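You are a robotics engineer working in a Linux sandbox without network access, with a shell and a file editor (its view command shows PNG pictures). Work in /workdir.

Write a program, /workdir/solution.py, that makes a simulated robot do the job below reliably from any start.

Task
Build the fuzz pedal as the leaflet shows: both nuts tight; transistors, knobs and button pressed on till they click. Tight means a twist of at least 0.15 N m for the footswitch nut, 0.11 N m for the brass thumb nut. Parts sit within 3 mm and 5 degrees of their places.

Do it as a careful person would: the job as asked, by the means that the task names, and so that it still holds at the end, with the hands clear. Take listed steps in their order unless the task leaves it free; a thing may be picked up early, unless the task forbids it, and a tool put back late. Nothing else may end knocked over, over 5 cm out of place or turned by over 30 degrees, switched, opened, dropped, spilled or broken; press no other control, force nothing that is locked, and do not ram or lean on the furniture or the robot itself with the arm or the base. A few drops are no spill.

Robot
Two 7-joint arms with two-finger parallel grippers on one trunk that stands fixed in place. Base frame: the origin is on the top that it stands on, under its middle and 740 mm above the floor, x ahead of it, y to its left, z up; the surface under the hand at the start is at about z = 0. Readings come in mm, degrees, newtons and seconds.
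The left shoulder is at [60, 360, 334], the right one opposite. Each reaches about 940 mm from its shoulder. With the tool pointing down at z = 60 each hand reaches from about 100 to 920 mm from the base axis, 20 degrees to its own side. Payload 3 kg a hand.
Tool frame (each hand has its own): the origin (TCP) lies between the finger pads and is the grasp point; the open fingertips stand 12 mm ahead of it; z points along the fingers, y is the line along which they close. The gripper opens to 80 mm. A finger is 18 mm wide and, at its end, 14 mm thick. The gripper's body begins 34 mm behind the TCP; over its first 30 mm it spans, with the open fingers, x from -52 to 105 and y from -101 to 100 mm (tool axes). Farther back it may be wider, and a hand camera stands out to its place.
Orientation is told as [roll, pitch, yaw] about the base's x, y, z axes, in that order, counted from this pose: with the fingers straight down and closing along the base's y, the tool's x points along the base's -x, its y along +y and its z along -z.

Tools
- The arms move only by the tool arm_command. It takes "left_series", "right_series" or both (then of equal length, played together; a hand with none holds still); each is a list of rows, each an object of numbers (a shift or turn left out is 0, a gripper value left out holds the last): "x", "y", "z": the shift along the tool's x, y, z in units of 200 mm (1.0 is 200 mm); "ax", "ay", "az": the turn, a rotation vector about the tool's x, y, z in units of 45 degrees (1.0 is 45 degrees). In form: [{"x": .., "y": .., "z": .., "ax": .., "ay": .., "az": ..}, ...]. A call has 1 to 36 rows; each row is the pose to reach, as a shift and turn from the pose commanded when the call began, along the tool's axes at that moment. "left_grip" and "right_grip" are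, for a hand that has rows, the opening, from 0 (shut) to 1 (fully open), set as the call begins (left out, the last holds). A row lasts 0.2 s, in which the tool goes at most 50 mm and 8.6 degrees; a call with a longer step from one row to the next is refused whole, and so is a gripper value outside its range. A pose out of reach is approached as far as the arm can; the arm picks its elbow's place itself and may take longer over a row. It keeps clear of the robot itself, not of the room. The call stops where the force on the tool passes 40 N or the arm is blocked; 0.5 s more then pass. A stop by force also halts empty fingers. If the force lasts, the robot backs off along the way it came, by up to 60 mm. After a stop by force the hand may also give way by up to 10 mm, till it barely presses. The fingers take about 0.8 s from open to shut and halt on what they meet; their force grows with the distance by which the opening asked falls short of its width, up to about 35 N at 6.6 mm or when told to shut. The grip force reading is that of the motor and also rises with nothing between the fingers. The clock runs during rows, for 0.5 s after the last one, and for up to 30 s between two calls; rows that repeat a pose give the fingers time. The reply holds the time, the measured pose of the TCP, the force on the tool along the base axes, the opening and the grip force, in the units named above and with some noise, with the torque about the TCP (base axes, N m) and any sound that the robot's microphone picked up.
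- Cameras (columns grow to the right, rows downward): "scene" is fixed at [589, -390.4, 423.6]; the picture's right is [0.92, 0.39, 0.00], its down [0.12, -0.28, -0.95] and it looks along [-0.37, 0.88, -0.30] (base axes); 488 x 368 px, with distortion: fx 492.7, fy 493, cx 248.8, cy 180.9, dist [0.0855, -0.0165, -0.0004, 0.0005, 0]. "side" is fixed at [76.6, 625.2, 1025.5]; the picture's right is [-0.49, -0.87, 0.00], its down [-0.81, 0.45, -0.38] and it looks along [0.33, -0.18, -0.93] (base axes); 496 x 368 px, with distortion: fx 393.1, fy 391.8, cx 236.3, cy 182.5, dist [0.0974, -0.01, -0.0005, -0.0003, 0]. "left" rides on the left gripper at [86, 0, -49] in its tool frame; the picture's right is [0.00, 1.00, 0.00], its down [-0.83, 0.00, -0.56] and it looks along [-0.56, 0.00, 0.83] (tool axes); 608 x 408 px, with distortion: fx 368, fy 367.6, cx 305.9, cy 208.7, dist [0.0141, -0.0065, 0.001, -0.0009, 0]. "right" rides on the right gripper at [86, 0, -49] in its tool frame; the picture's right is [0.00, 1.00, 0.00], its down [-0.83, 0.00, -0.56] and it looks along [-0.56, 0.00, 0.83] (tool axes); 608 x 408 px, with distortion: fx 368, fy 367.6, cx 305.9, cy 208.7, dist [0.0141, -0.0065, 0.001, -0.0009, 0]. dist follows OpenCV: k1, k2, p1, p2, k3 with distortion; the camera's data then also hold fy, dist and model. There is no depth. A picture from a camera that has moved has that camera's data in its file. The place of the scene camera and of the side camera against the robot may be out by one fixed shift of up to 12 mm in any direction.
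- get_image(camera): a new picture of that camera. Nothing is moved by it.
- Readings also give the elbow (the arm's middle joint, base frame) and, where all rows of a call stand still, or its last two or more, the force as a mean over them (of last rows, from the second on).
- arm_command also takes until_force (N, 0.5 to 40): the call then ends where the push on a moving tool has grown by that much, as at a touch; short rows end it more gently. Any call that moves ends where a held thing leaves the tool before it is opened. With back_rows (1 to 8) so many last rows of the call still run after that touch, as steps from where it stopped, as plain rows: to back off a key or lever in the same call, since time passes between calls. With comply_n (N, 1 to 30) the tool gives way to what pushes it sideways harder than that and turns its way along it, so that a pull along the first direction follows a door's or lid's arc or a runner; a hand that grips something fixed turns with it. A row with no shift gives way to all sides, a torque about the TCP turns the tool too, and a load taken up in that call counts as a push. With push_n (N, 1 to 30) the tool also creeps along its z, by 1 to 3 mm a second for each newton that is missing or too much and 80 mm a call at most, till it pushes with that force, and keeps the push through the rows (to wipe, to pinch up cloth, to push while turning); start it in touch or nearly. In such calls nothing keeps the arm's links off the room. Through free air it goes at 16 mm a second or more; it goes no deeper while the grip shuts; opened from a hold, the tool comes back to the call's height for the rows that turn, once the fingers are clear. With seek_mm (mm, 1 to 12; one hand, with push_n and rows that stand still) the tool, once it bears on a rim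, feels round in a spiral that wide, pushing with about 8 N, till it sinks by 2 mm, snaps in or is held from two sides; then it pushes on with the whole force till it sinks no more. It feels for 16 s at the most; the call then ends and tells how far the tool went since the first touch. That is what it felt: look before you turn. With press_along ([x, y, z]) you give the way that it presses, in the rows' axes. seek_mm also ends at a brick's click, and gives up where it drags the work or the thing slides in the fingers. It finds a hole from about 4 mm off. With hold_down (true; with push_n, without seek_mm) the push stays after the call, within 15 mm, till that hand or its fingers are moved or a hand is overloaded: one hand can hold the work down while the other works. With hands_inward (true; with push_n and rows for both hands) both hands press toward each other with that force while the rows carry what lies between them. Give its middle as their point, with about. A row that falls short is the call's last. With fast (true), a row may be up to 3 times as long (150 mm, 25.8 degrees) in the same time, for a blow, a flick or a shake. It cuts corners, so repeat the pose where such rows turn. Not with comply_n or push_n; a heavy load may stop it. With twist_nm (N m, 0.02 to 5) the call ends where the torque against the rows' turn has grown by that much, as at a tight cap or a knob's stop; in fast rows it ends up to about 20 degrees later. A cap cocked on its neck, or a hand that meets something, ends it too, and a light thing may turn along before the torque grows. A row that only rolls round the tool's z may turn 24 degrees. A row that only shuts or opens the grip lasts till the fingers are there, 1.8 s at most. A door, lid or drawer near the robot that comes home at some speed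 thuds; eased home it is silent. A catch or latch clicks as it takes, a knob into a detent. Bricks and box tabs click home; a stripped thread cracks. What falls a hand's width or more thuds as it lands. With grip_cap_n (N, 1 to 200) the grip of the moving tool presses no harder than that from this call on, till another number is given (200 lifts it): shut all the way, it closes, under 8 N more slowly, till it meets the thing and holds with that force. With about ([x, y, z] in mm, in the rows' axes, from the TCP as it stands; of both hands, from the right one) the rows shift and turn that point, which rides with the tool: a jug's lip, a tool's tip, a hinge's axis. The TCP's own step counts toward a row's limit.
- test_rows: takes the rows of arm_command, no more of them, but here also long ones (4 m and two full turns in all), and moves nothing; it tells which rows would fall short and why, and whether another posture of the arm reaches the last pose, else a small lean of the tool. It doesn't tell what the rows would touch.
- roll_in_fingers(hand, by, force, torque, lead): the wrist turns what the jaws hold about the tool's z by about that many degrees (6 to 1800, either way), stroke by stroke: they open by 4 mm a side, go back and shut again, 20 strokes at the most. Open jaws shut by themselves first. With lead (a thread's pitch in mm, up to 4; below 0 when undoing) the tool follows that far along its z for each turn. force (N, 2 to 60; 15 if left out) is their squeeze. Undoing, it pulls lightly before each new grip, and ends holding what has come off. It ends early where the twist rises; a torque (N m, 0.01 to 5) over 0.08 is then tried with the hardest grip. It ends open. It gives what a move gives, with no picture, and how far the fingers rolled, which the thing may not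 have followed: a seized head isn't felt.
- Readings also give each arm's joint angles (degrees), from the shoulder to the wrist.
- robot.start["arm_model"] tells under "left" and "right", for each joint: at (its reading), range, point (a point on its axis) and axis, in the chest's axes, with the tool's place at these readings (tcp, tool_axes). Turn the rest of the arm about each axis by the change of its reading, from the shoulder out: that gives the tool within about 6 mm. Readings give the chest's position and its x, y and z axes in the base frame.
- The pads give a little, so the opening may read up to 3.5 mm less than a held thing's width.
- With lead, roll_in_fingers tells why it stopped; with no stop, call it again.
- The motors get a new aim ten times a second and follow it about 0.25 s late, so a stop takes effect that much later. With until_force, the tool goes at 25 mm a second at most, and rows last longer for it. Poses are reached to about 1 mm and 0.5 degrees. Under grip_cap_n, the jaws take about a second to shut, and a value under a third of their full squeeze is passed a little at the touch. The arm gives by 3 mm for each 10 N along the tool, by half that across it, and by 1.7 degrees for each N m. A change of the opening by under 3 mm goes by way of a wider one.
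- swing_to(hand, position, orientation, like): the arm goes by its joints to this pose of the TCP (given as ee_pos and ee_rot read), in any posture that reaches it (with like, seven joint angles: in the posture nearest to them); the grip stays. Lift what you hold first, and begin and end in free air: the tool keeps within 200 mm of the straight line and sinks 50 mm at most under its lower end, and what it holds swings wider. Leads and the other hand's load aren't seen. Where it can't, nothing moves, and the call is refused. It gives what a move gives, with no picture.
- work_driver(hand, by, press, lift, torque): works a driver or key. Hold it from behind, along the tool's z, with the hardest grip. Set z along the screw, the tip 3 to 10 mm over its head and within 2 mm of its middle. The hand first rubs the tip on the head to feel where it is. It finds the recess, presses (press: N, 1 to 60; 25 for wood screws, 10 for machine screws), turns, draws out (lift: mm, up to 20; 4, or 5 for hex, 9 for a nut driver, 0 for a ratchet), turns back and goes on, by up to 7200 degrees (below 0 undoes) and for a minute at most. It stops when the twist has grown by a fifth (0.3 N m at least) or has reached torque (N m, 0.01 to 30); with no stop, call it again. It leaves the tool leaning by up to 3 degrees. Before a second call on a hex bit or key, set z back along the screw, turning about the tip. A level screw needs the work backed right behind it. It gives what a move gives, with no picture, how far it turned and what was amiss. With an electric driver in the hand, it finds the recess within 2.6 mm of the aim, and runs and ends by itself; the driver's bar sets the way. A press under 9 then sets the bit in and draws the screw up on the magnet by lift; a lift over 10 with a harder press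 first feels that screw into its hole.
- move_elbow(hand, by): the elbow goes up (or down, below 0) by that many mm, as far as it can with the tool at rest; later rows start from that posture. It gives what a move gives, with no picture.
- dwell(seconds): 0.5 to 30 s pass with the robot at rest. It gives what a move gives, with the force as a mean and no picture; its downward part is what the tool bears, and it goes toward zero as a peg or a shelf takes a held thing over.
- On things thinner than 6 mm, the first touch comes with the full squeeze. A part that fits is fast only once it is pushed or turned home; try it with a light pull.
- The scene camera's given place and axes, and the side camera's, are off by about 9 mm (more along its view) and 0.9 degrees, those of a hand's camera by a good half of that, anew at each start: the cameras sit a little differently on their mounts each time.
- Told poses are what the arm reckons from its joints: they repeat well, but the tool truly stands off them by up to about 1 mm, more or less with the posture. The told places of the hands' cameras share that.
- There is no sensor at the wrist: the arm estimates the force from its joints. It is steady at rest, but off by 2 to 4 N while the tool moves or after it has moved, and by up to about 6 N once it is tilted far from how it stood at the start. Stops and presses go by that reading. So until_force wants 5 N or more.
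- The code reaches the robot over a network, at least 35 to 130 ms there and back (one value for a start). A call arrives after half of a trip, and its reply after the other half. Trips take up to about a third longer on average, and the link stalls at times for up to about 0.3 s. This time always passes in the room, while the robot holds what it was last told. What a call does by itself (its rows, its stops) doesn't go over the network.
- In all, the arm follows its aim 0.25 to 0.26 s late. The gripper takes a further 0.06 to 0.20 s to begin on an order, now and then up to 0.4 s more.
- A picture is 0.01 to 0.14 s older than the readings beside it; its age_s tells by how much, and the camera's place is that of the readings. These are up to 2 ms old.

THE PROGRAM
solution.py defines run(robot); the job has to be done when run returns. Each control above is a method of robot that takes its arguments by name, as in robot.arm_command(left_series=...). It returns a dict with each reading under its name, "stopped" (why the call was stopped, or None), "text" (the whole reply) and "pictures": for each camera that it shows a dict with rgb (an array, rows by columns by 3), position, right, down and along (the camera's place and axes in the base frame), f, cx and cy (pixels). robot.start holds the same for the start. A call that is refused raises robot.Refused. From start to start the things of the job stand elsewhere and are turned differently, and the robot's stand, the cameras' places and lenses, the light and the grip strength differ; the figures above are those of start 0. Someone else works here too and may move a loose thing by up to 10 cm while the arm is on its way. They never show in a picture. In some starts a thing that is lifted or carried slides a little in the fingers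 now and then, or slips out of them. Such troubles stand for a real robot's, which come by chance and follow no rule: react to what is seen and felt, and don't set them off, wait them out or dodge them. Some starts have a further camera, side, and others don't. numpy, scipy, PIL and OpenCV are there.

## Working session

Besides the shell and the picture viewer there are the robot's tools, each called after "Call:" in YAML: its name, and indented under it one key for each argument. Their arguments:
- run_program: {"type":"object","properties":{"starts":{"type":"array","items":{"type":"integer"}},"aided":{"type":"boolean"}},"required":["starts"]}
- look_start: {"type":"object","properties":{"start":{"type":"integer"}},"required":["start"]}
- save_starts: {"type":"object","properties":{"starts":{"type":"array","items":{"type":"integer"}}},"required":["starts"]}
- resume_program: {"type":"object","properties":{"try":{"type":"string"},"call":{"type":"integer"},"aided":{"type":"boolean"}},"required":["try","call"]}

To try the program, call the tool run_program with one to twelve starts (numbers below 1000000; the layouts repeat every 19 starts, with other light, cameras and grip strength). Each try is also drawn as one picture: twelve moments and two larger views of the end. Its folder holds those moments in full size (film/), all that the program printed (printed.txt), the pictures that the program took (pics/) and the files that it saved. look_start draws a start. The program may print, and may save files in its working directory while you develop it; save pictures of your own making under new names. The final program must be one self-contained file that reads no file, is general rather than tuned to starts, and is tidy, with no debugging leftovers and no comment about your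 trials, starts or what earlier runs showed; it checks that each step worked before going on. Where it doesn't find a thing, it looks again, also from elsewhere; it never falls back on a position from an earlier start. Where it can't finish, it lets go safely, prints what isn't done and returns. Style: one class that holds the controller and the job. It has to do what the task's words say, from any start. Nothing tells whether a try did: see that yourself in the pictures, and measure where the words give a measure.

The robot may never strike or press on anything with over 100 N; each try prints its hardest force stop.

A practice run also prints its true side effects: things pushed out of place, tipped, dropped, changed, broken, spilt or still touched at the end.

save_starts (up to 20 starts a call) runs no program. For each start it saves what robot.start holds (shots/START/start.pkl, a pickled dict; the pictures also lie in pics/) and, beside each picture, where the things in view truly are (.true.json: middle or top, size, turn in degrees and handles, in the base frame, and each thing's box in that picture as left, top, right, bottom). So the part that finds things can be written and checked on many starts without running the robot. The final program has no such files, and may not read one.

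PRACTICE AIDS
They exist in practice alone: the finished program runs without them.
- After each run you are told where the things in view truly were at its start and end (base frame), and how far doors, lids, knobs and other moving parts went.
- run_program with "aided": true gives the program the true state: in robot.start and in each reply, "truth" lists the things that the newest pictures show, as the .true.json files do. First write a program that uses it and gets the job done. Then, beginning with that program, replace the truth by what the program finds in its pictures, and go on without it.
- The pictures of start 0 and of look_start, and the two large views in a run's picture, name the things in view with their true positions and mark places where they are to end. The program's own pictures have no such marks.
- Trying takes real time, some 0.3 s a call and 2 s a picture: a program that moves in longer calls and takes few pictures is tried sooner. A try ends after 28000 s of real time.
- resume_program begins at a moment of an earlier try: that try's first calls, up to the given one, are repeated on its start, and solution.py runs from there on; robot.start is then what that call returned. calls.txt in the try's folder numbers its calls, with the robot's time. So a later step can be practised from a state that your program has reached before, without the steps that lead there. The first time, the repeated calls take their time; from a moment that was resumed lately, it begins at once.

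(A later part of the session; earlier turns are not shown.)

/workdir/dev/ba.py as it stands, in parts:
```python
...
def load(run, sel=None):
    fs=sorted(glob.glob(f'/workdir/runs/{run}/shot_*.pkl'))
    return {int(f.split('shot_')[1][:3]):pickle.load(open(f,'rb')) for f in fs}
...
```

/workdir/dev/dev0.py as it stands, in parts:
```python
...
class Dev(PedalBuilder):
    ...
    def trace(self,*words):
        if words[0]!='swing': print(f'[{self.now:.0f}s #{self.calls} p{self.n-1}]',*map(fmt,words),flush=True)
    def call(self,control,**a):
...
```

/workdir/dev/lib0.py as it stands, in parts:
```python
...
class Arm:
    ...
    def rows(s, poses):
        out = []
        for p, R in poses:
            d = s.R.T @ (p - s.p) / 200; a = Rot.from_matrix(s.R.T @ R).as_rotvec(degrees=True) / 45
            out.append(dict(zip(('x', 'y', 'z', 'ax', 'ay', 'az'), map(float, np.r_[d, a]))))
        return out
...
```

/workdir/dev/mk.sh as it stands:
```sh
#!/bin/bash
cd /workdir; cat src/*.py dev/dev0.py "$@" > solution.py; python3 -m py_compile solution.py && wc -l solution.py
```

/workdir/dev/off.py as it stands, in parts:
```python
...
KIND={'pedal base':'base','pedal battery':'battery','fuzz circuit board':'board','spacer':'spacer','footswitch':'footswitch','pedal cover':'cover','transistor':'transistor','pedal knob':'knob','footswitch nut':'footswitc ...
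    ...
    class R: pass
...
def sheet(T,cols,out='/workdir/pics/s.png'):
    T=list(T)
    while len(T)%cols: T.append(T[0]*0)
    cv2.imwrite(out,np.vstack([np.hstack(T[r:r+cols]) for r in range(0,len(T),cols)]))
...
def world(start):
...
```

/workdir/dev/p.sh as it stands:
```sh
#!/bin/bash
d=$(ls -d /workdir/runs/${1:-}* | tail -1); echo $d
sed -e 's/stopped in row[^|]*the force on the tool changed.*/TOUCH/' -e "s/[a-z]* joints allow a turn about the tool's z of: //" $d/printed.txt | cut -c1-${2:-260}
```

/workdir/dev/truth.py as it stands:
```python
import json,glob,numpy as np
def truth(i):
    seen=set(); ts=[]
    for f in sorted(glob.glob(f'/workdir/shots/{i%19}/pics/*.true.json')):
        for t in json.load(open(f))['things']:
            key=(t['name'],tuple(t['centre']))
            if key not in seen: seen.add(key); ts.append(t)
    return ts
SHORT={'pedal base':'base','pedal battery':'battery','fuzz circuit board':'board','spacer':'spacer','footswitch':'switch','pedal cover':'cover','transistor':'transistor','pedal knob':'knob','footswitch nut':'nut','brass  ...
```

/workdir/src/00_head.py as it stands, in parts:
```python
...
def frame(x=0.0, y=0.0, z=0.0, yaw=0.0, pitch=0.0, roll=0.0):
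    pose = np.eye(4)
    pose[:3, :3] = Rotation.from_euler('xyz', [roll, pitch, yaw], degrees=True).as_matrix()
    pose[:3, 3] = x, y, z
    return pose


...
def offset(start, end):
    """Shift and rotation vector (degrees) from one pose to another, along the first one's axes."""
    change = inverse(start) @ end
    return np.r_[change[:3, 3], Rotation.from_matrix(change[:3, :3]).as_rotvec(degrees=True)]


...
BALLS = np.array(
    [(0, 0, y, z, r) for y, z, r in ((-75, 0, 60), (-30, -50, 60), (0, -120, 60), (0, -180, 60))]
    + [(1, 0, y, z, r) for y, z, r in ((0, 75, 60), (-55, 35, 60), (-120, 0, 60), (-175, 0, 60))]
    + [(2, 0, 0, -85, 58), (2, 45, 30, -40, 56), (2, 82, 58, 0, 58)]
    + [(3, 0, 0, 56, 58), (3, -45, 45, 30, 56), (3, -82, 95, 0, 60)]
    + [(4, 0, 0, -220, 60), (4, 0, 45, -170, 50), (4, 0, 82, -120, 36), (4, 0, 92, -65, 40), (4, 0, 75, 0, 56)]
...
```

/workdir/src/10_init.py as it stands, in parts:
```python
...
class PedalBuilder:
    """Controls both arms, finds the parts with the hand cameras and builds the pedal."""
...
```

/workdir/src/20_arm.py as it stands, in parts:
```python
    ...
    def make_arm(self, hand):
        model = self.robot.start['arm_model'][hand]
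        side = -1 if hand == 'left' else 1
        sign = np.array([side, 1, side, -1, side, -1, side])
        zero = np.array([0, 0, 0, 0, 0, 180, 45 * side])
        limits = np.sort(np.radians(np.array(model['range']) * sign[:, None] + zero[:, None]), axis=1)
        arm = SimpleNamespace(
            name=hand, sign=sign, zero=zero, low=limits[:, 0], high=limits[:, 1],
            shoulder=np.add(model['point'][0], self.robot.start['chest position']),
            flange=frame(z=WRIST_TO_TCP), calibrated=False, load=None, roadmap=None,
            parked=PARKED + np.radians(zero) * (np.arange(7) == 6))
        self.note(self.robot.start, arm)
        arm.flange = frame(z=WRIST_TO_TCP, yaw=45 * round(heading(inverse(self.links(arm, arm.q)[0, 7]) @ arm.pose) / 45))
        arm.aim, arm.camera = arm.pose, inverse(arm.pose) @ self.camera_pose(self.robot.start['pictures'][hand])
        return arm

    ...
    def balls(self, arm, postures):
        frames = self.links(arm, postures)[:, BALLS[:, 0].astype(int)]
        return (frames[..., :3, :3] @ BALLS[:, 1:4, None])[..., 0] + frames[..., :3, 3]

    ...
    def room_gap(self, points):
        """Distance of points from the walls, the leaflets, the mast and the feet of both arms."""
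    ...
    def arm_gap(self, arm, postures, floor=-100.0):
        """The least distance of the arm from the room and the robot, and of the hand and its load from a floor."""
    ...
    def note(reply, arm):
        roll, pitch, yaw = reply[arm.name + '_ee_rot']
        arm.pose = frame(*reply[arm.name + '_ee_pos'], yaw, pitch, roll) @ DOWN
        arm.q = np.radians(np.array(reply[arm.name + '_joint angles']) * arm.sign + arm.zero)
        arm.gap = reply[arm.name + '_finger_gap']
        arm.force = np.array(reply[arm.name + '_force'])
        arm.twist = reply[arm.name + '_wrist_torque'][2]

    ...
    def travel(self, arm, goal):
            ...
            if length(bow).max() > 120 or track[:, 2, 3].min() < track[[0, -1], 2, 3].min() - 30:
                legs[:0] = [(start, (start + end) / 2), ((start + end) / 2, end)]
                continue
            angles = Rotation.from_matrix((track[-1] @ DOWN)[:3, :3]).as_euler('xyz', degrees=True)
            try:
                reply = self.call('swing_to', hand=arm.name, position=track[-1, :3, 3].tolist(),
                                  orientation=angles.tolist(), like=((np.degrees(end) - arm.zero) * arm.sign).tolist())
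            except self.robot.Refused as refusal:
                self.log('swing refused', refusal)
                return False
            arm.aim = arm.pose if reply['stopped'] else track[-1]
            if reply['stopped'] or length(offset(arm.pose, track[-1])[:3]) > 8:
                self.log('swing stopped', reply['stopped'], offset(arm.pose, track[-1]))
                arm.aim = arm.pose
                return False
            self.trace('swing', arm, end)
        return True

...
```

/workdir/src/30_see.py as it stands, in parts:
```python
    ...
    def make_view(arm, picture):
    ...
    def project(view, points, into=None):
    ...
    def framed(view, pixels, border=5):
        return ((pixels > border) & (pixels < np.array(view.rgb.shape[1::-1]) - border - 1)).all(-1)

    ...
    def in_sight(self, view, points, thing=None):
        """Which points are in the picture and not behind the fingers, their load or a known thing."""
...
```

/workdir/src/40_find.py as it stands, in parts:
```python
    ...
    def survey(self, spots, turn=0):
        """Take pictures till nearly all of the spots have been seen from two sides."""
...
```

```bash
cd /workdir && ls runs/028_start44 runs/028_start44/film | head -60; tail -30 runs/028_start44/calls.txt | cut -c1-420 | sed -n 1,16p; cat > dev/t11.py <<'EOF'
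exec(open('/workdir/dev/off.py').read())
b=world(44); L,R=b.arms; R.q=R.parked
q=np.radians(np.array([-73.9251302975664, -12.477839979846438, 59.6397996470022, 157.92000010784295, -158.28882759813112, -30.26295843476629, -188.86478897565377])*L.sign+L.zero)
print(np.degrees(q),np.degrees(L.low),np.degrees(L.high),b.arm_gap(L,q[None]))
B=b.balls(L,q[None])[0]
print(np.c_[BALLS[:,0],B,BALLS[:,4],b.room_gap(B)-BALLS[:,4]][:23])
EOF
python3 dev/t11.py
```

```text
runs/028_start44:
calls.txt
film
film.png
pics
printed.txt
shot_000.pkl
shot_001.pkl
shot_002.pkl
shot_003.pkl
shot_004.pkl
shot_005.pkl
shot_006.pkl
shot_007.pkl
shot_008.pkl
shot_009.pkl
shot_010.pkl
shot_011.pkl
shot_012.pkl
shot_013.pkl
shot_014.pkl
shot_015.pkl
shot_016.pkl
shot_017.pkl
shot_018.pkl
shot_019.pkl
shot_020.pkl
shot_021.pkl
shot_022.pkl
shot_023.pkl
shot_024.pkl
shot_025.pkl
solution.py
start.pkl
survey.pkl

runs/028_start44/film:
00_0s.png
01_14s.png
02_26s.png
03_38s.png
04_49s.png
05_62s.png
06_73s.png
07_85s.png
08_96s.png
09_109s.png
10_126s.png
11_135s.png
46 73.5 s get_image
47 77.6 s swing_to
48 79.4 s swing_to
49 79.5 s get_image
50 82.3 s swing_to
51 84.7 s swing_to
52 87.5 s swing_to
53 90.4 s swing_to
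54 90.5 s get_image
55 93.3 s swing_to
56 95.5 s swing_to
57 97.8 s swing_to
58 100.2 s swing_to
59 103.7 s swing_to
60 106.8 s swing_to
61 109.4 s swing_to
[  73.93  -12.48  -59.64 -157.92  158.29  210.26  143.86] [-164.  -99. -164. -174. -164.    1. -164.] [164.  99. 164.  -6. 164. 213. 164.] [30.33]
[[  0.   131.97 339.03 334.    60.   134.45]
 [  0.    88.73 351.49 284.    60.    84.  ]
 [  0.    59.9  359.8  214.    60.    14.  ]
 [  0.    59.9  359.8  154.    60.   -46.  ]
 [  1.   -12.17 380.57 334.    60.   109.43]
 [  1.    22.98 358.07 387.7   60.   131.93]
 [  1.    52.72 334.89 451.17  60.   155.11]
 [  1.    49.43 323.47 504.87  60.   166.53]
 [  2.    46.08 311.84 559.54  58.   180.16]
 [  2.    79.28 341.57 613.99  56.   152.43]
 [  2.   105.55 368.56 662.3   58.   123.44]
 [  3.   134.81 260.43 641.11  58.   231.57]
 [  3.   186.33 304.06 628.15  56.   189.94]
 [  3.   231.97 351.76 607.89  60.   138.24]
 [  4.   261.28 371.21 548.52  60.   118.79]
 [  4.   307.28 347.88 505.34  50.   152.12]
 [  4.   348.82 331.2  462.15  36.   182.8 ]
 [  4.   377.41 338.34 414.65  40.   171.66]
 [  4.   395.14 370.71 358.5   56.   123.29]
 [  5.   350.56 437.14 358.5   54.    58.86]
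 [  5.   282.76 385.63 390.5   52.   112.37]
 [  5.   280.27 383.95 343.5   48.   118.05]
 [  6.   280.27 383.95 283.5   48.   118.05]]
```

View /workdir/runs/028_start44/film.png

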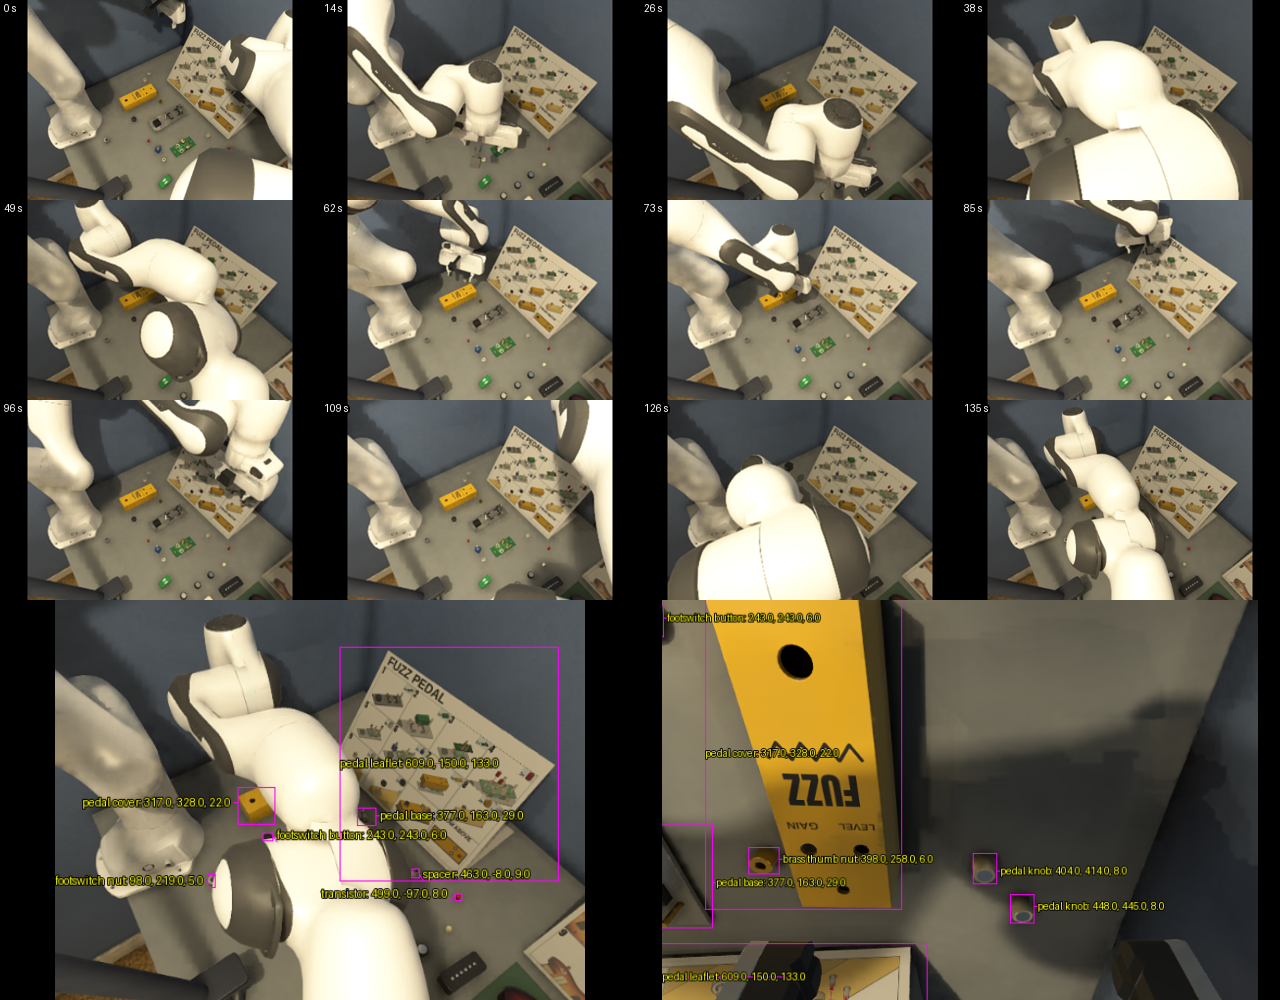

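```bash
cd /workdir && python3 - <<'EOF'
f='/workdir/dev/dev0.py'; s=open(f).read()
s=s.replace("""        if words[0]!='swing': print(f'[{self.now:.0f}s #{self.calls} p{self.n-1}]',*map(fmt,words),flush=True)""",
"""        if words[0]=='swing':
            arm,end=words[1:]
            if np.abs(arm.q-end).max()<0.06: return
            words=('swing ended elsewhere',arm.name,np.degrees(end).round(),np.degrees(arm.q).round())
        with open('trace.txt','a') as f: print(f'[{self.now:.0f}s #{self.calls} p{self.n-1}]',*map(fmt,words),file=f)
    def log(self,*words):
        self.trace('LOG',*words)""")
open(f,'w').write(s)
f='/workdir/src/20_arm.py'; s=open(f).read()
s=s.replace("self.log('swing refused', refusal)","self.trace('swing refused', refusal, arm, np.degrees(arm.q).round(1).tolist(), np.degrees(end).round(1).tolist())")
s=s.replace("self.log('swing stopped', reply['stopped'], offset(arm.pose, track[-1]))","self.trace('swing stopped', reply['stopped'], offset(arm.pose, track[-1]), np.degrees(arm.q), np.degrees(end))")
open(f,'w').write(s)
EOF
sed -i 's#\$d/printed.txt#$d/trace.txt $d/printed.txt#' dev/p.sh
cat > dev/e14.py <<'EOF'

def run(robot):
    print(robot.start['left_joint angles'],robot.start['left_ee_pos'],robot.start['left_elbow'])
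    r=robot.swing_to(**{'hand': 'left', 'position': [280.47130818536283, 384.2547183384485, 151.60430598298905], 'orientation': [-1.5902773407317584e-14, 0.0, 24.999999999999996], 'like': [-73.9251302975664, -12.477839979846438, 59.6397996470022, 157.92000010784295, -158.28882759813112, -30.26295843476629, -188.86478897565377]})
    print(r['text'])
EOF
dev/mk.sh dev/e14.py
```

```text
1103 solution.py
```

Call:
resume_program:
  try: "runs/028_start44"
  call: 57

```text
start 44: the program ran to its end; ended at 100 s after 1 calls; force stops 0; side effects: none; picture: runs/029_start44/film.png
truly, at the start (base frame, mm): pedal base middle [377.0, 163.0, 29.0], turned -90.0 degrees; pedal battery middle [207.0, -59.0, 9.0], turned -83.0 degrees; fuzz circuit board middle [349.0, 15.0, 18.0], turned -91.0 degrees; spacer middle [463.0, -8.0, 9.0], turned -123.0 degrees; spacer middle [249.0, 10.0, 9.0], turned -49.0 degrees; footswitch middle [253.0, 59.0, 25.0], turned -68.0 degrees; pedal cover middle [317.0, 328.0, 22.0], turned -92.0 degrees; transistor middle [242.0, 116.0, 8.0], turned 132.0 degrees; pedal knob middle [404.0, 414.0, 8.0], turned 87.0 degrees; transistor middle [499.0, -97.0, 8.0], turned -101.0 degrees; pedal knob middle [448.0, 445.0, 8.0], turned 88.0 degrees; footswitch nut middle [98.0, 219.0, 5.0], turned 169.0 degrees; brass thumb nut middle [398.0, 258.0, 6.0], turned -34.0 degrees; footswitch button middle [243.0, 243.0, 6.0], turned 167.0 degrees; pedal leaflet middle [609.0, 150.0, 133.0], turned -86.0 degrees; switch tip middle [436.0, -135.0, 9.0], turned -90.0 degrees
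truly, at the end (base frame, mm): pedal base middle [377.0, 163.0, 29.0], turned -90.0 degrees; pedal battery middle [207.0, -59.0, 9.0], turned -83.0 degrees; fuzz circuit board middle [349.0, 15.0, 18.0], turned -91.0 degrees; spacer middle [463.0, -8.0, 9.0], turned -123.0 degrees; spacer middle [249.0, 10.0, 9.0], turned -49.0 degrees; footswitch middle [253.0, 59.0, 25.0], turned -68.0 degrees; pedal cover middle [317.0, 328.0, 22.0], turned -92.0 degrees; transistor middle [242.0, 116.0, 8.0], turned 132.0 degrees; pedal knob middle [404.0, 414.0, 8.0], turned 87.0 degrees; transistor middle [499.0, -97.0, 8.0], turned -101.0 degrees; pedal knob middle [448.0, 445.0, 8.0], turned 88.0 degrees; footswitch nut middle [98.0, 219.0, 5.0], turned 169.0 degrees; brass thumb nut middle [398.0, 258.0, 6.0], turned -34.0 degrees; footswitch button middle [243.0, 243.0, 6.0], turned 167.0 degrees; pedal leaflet middle [609.0, 150.0, 133.0], turned -86.0 degrees
[-54.1, 8.7, 73.5, 135.6, -96.1, 19.5, -148.6] [583.1, 150.5, 250.5] [166.1, 370.9, 643.1]
t: 99.7
left_ee_pos: [285.3, 380.9, 150.3]
left_ee_rot: [-1.1, -0.9, 25.0]
left_force: [-0.9, -0.9, 1.5]
left_wrist_torque: [0.37, 0.05, 0.17]
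left_finger_gap: 80.1
left_grip_force: 0.1
left_joint angles: [-70.6, -11.3, 56.6, 157.9, -158.3, -29.1, -188.5]
left_elbow: [119.0, 321.0, 652.9]
right_ee_pos: [461.2, -360.2, 650.8]
right_ee_rot: [0.0, -15.3, 0.0]
right_force: [-0.2, -0.6, -1.2]
right_wrist_torque: [0.0, -0.06, -0.03]
right_finger_gap: 80.1
right_grip_force: 0.1
right_joint angles: [-0.9, -30.3, 0.5, 105.3, 0.3, 89.7, -0.3]
right_elbow: [-28.0, -357.9, 648.9]
the left forearm leant on something, up to 14 N
chest position: [0.1, 0.1, 334.1]
chest axes: [[1.0, 0.0001, 0.0], [-0.0001, 1.0, 0.0001], [0.0, -0.0001, 1.0]]
stops so far: 1
stopped (left hand): the arm was blocked; the commanded pose is now the measured one
```

```bash
cd /workdir && python3 - <<'EOF'
f='/workdir/src/20_arm.py'; s=open(f).read()
s=s.replace("""        self.note(self.robot.start, arm)
""","""        arm.low[4], arm.high[4], arm.high[5] = np.radians([-135, 135, 195])
        self.note(self.robot.start, arm)
""",1)
open(f,'w').write(s)
EOF
cat >> dev/off.py <<'EOF'
def survey_data(start):
    d=glob.glob(f'/workdir/runs/*_start{start}/survey.pkl')[-1][:-11]; S=pickle.load(open(d+'/survey.pkl','rb'))
    class R: pass
    R.start=pickle.load(open(d+'/start.pkl','rb')); b=PedalBuilder(R); b.wall,b.leaflet=S['wall'],S['leaflet']; views=[]
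    b.cams0=[a.camera for a in b.arms]
    for f in sorted(glob.glob(d+'/shot_*.pkl'))[:S['n']]:
        s=pickle.load(open(f,'rb')); arm=b.arms[s['arm']=='right']; arm.pose=s['pose']; arm.gap=s['gap']
        v=b.make_view(arm,s['pic']); v.raw=s['pic']['rgb']; views.append(v)
    for a,c,k in zip(b.arms,S['cams'],S['cal']): a.camera,a.calibrated=c,k
    K={**KIND,'control knob':'guitar knob','switch tip':'guitar switch tip'}
    b.true=[SimpleNamespace(kind=K[t['name']],pose=frame(*t['centre'][:2],0,t['yaw']+90)) for t in S['truth'] if t['name'] in K]
    b.all_true=S['truth']
    return b,views
EOF
cat > dev/t12.py <<'EOF'
exec(open('/workdir/dev/off.py').read())
b,views=survey_data(int(sys.argv[1]))
print([(t['name'],t['centre'],t['size'],t['yaw']) for t in b.all_true if t['name'] not in KIND])
sheet([v.raw[...,::-1] for v in views[:12]],3)
EOF
python3 dev/t12.py 38
```

```text
[('pedal leaflet', [610.0, 571.0, 133.0], [420.0, 193.0, 265.0], -89.0), ('switch tip', [436.0, 165.0, 9.0], [11.0, 11.0, 18.0], -90.0), ('control knob', [366.0, 165.0, 8.0], [25.0, 25.0, 15.0], -90.0), ('control knob', [236.0, 165.0, 8.0], [25.0, 25.0, 15.0], -90.0), ('control knob', [301.0, 165.0, 8.0], [25.0, 25.0, 15.0], -90.0)]
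```

View /workdir/pics/s.png

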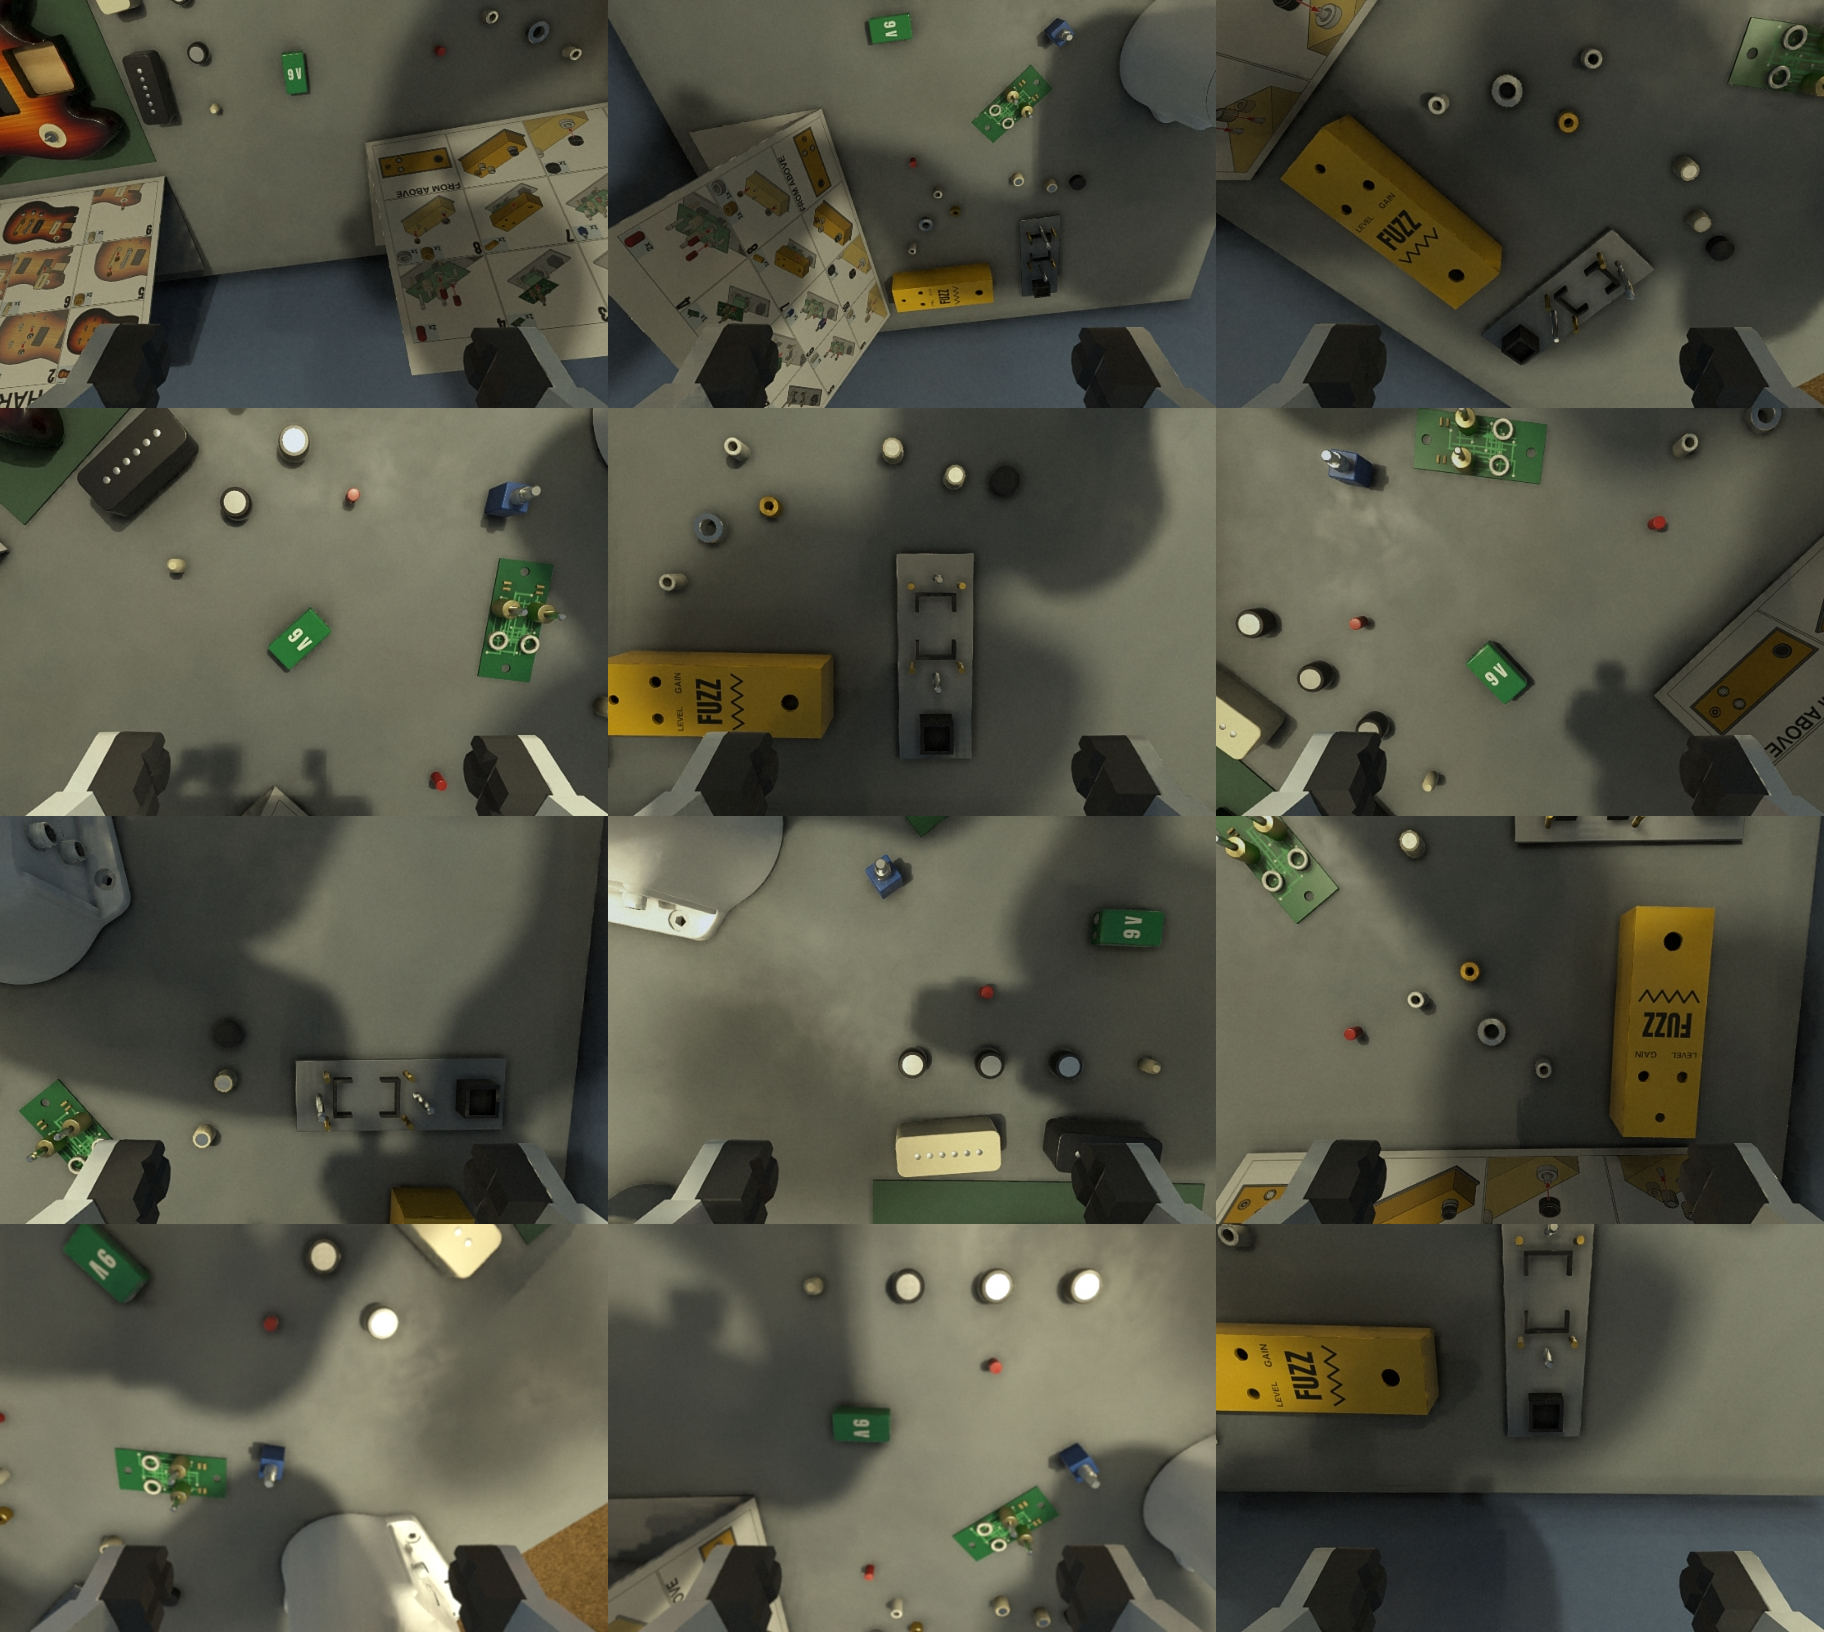

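```bash
cd /workdir && cat > dev/t13.py <<'EOF'
exec(open('/workdir/dev/off.py').read())
K=['transistor','thumb nut','spacer','knob','footswitch nut','button','guitar knob','guitar switch tip','footswitch','battery']; rows={k:[] for k in K}
for s in (20,21,38,41,42,43,44,45,46,47,48,49,50,56):
    b,views=survey_data(s)
    for k in K:
        got=[]
        for t in b.true:
            for v in views[2:]:
                if t.kind==k and b.in_sight(v,t.pose[None,:3,3]+(0,0,10))[0] and b.framed(v,b.project(v,t.pose[:3,3]),30):
                    c=b.project(v,t.pose[:3,3]+(0,0,10 if k!='footswitch' else 20)); n=44 if k not in('battery','footswitch') else 72
                    got.append(cv2.resize(cv2.getRectSubPix(v.raw[...,::-1].copy(),(n,n),tuple(map(float,c))),(66,66),interpolation=cv2.INTER_CUBIC))
        got+=[np.zeros((66,66,3),np.uint8)]*2
        rows[k]+=[got[0],got[-3] if len(got)>3 else got[1]]
sheet([x for k in K for x in rows[k]],28)
EOF
python3 dev/t13.py
```

```text
(no output)
```

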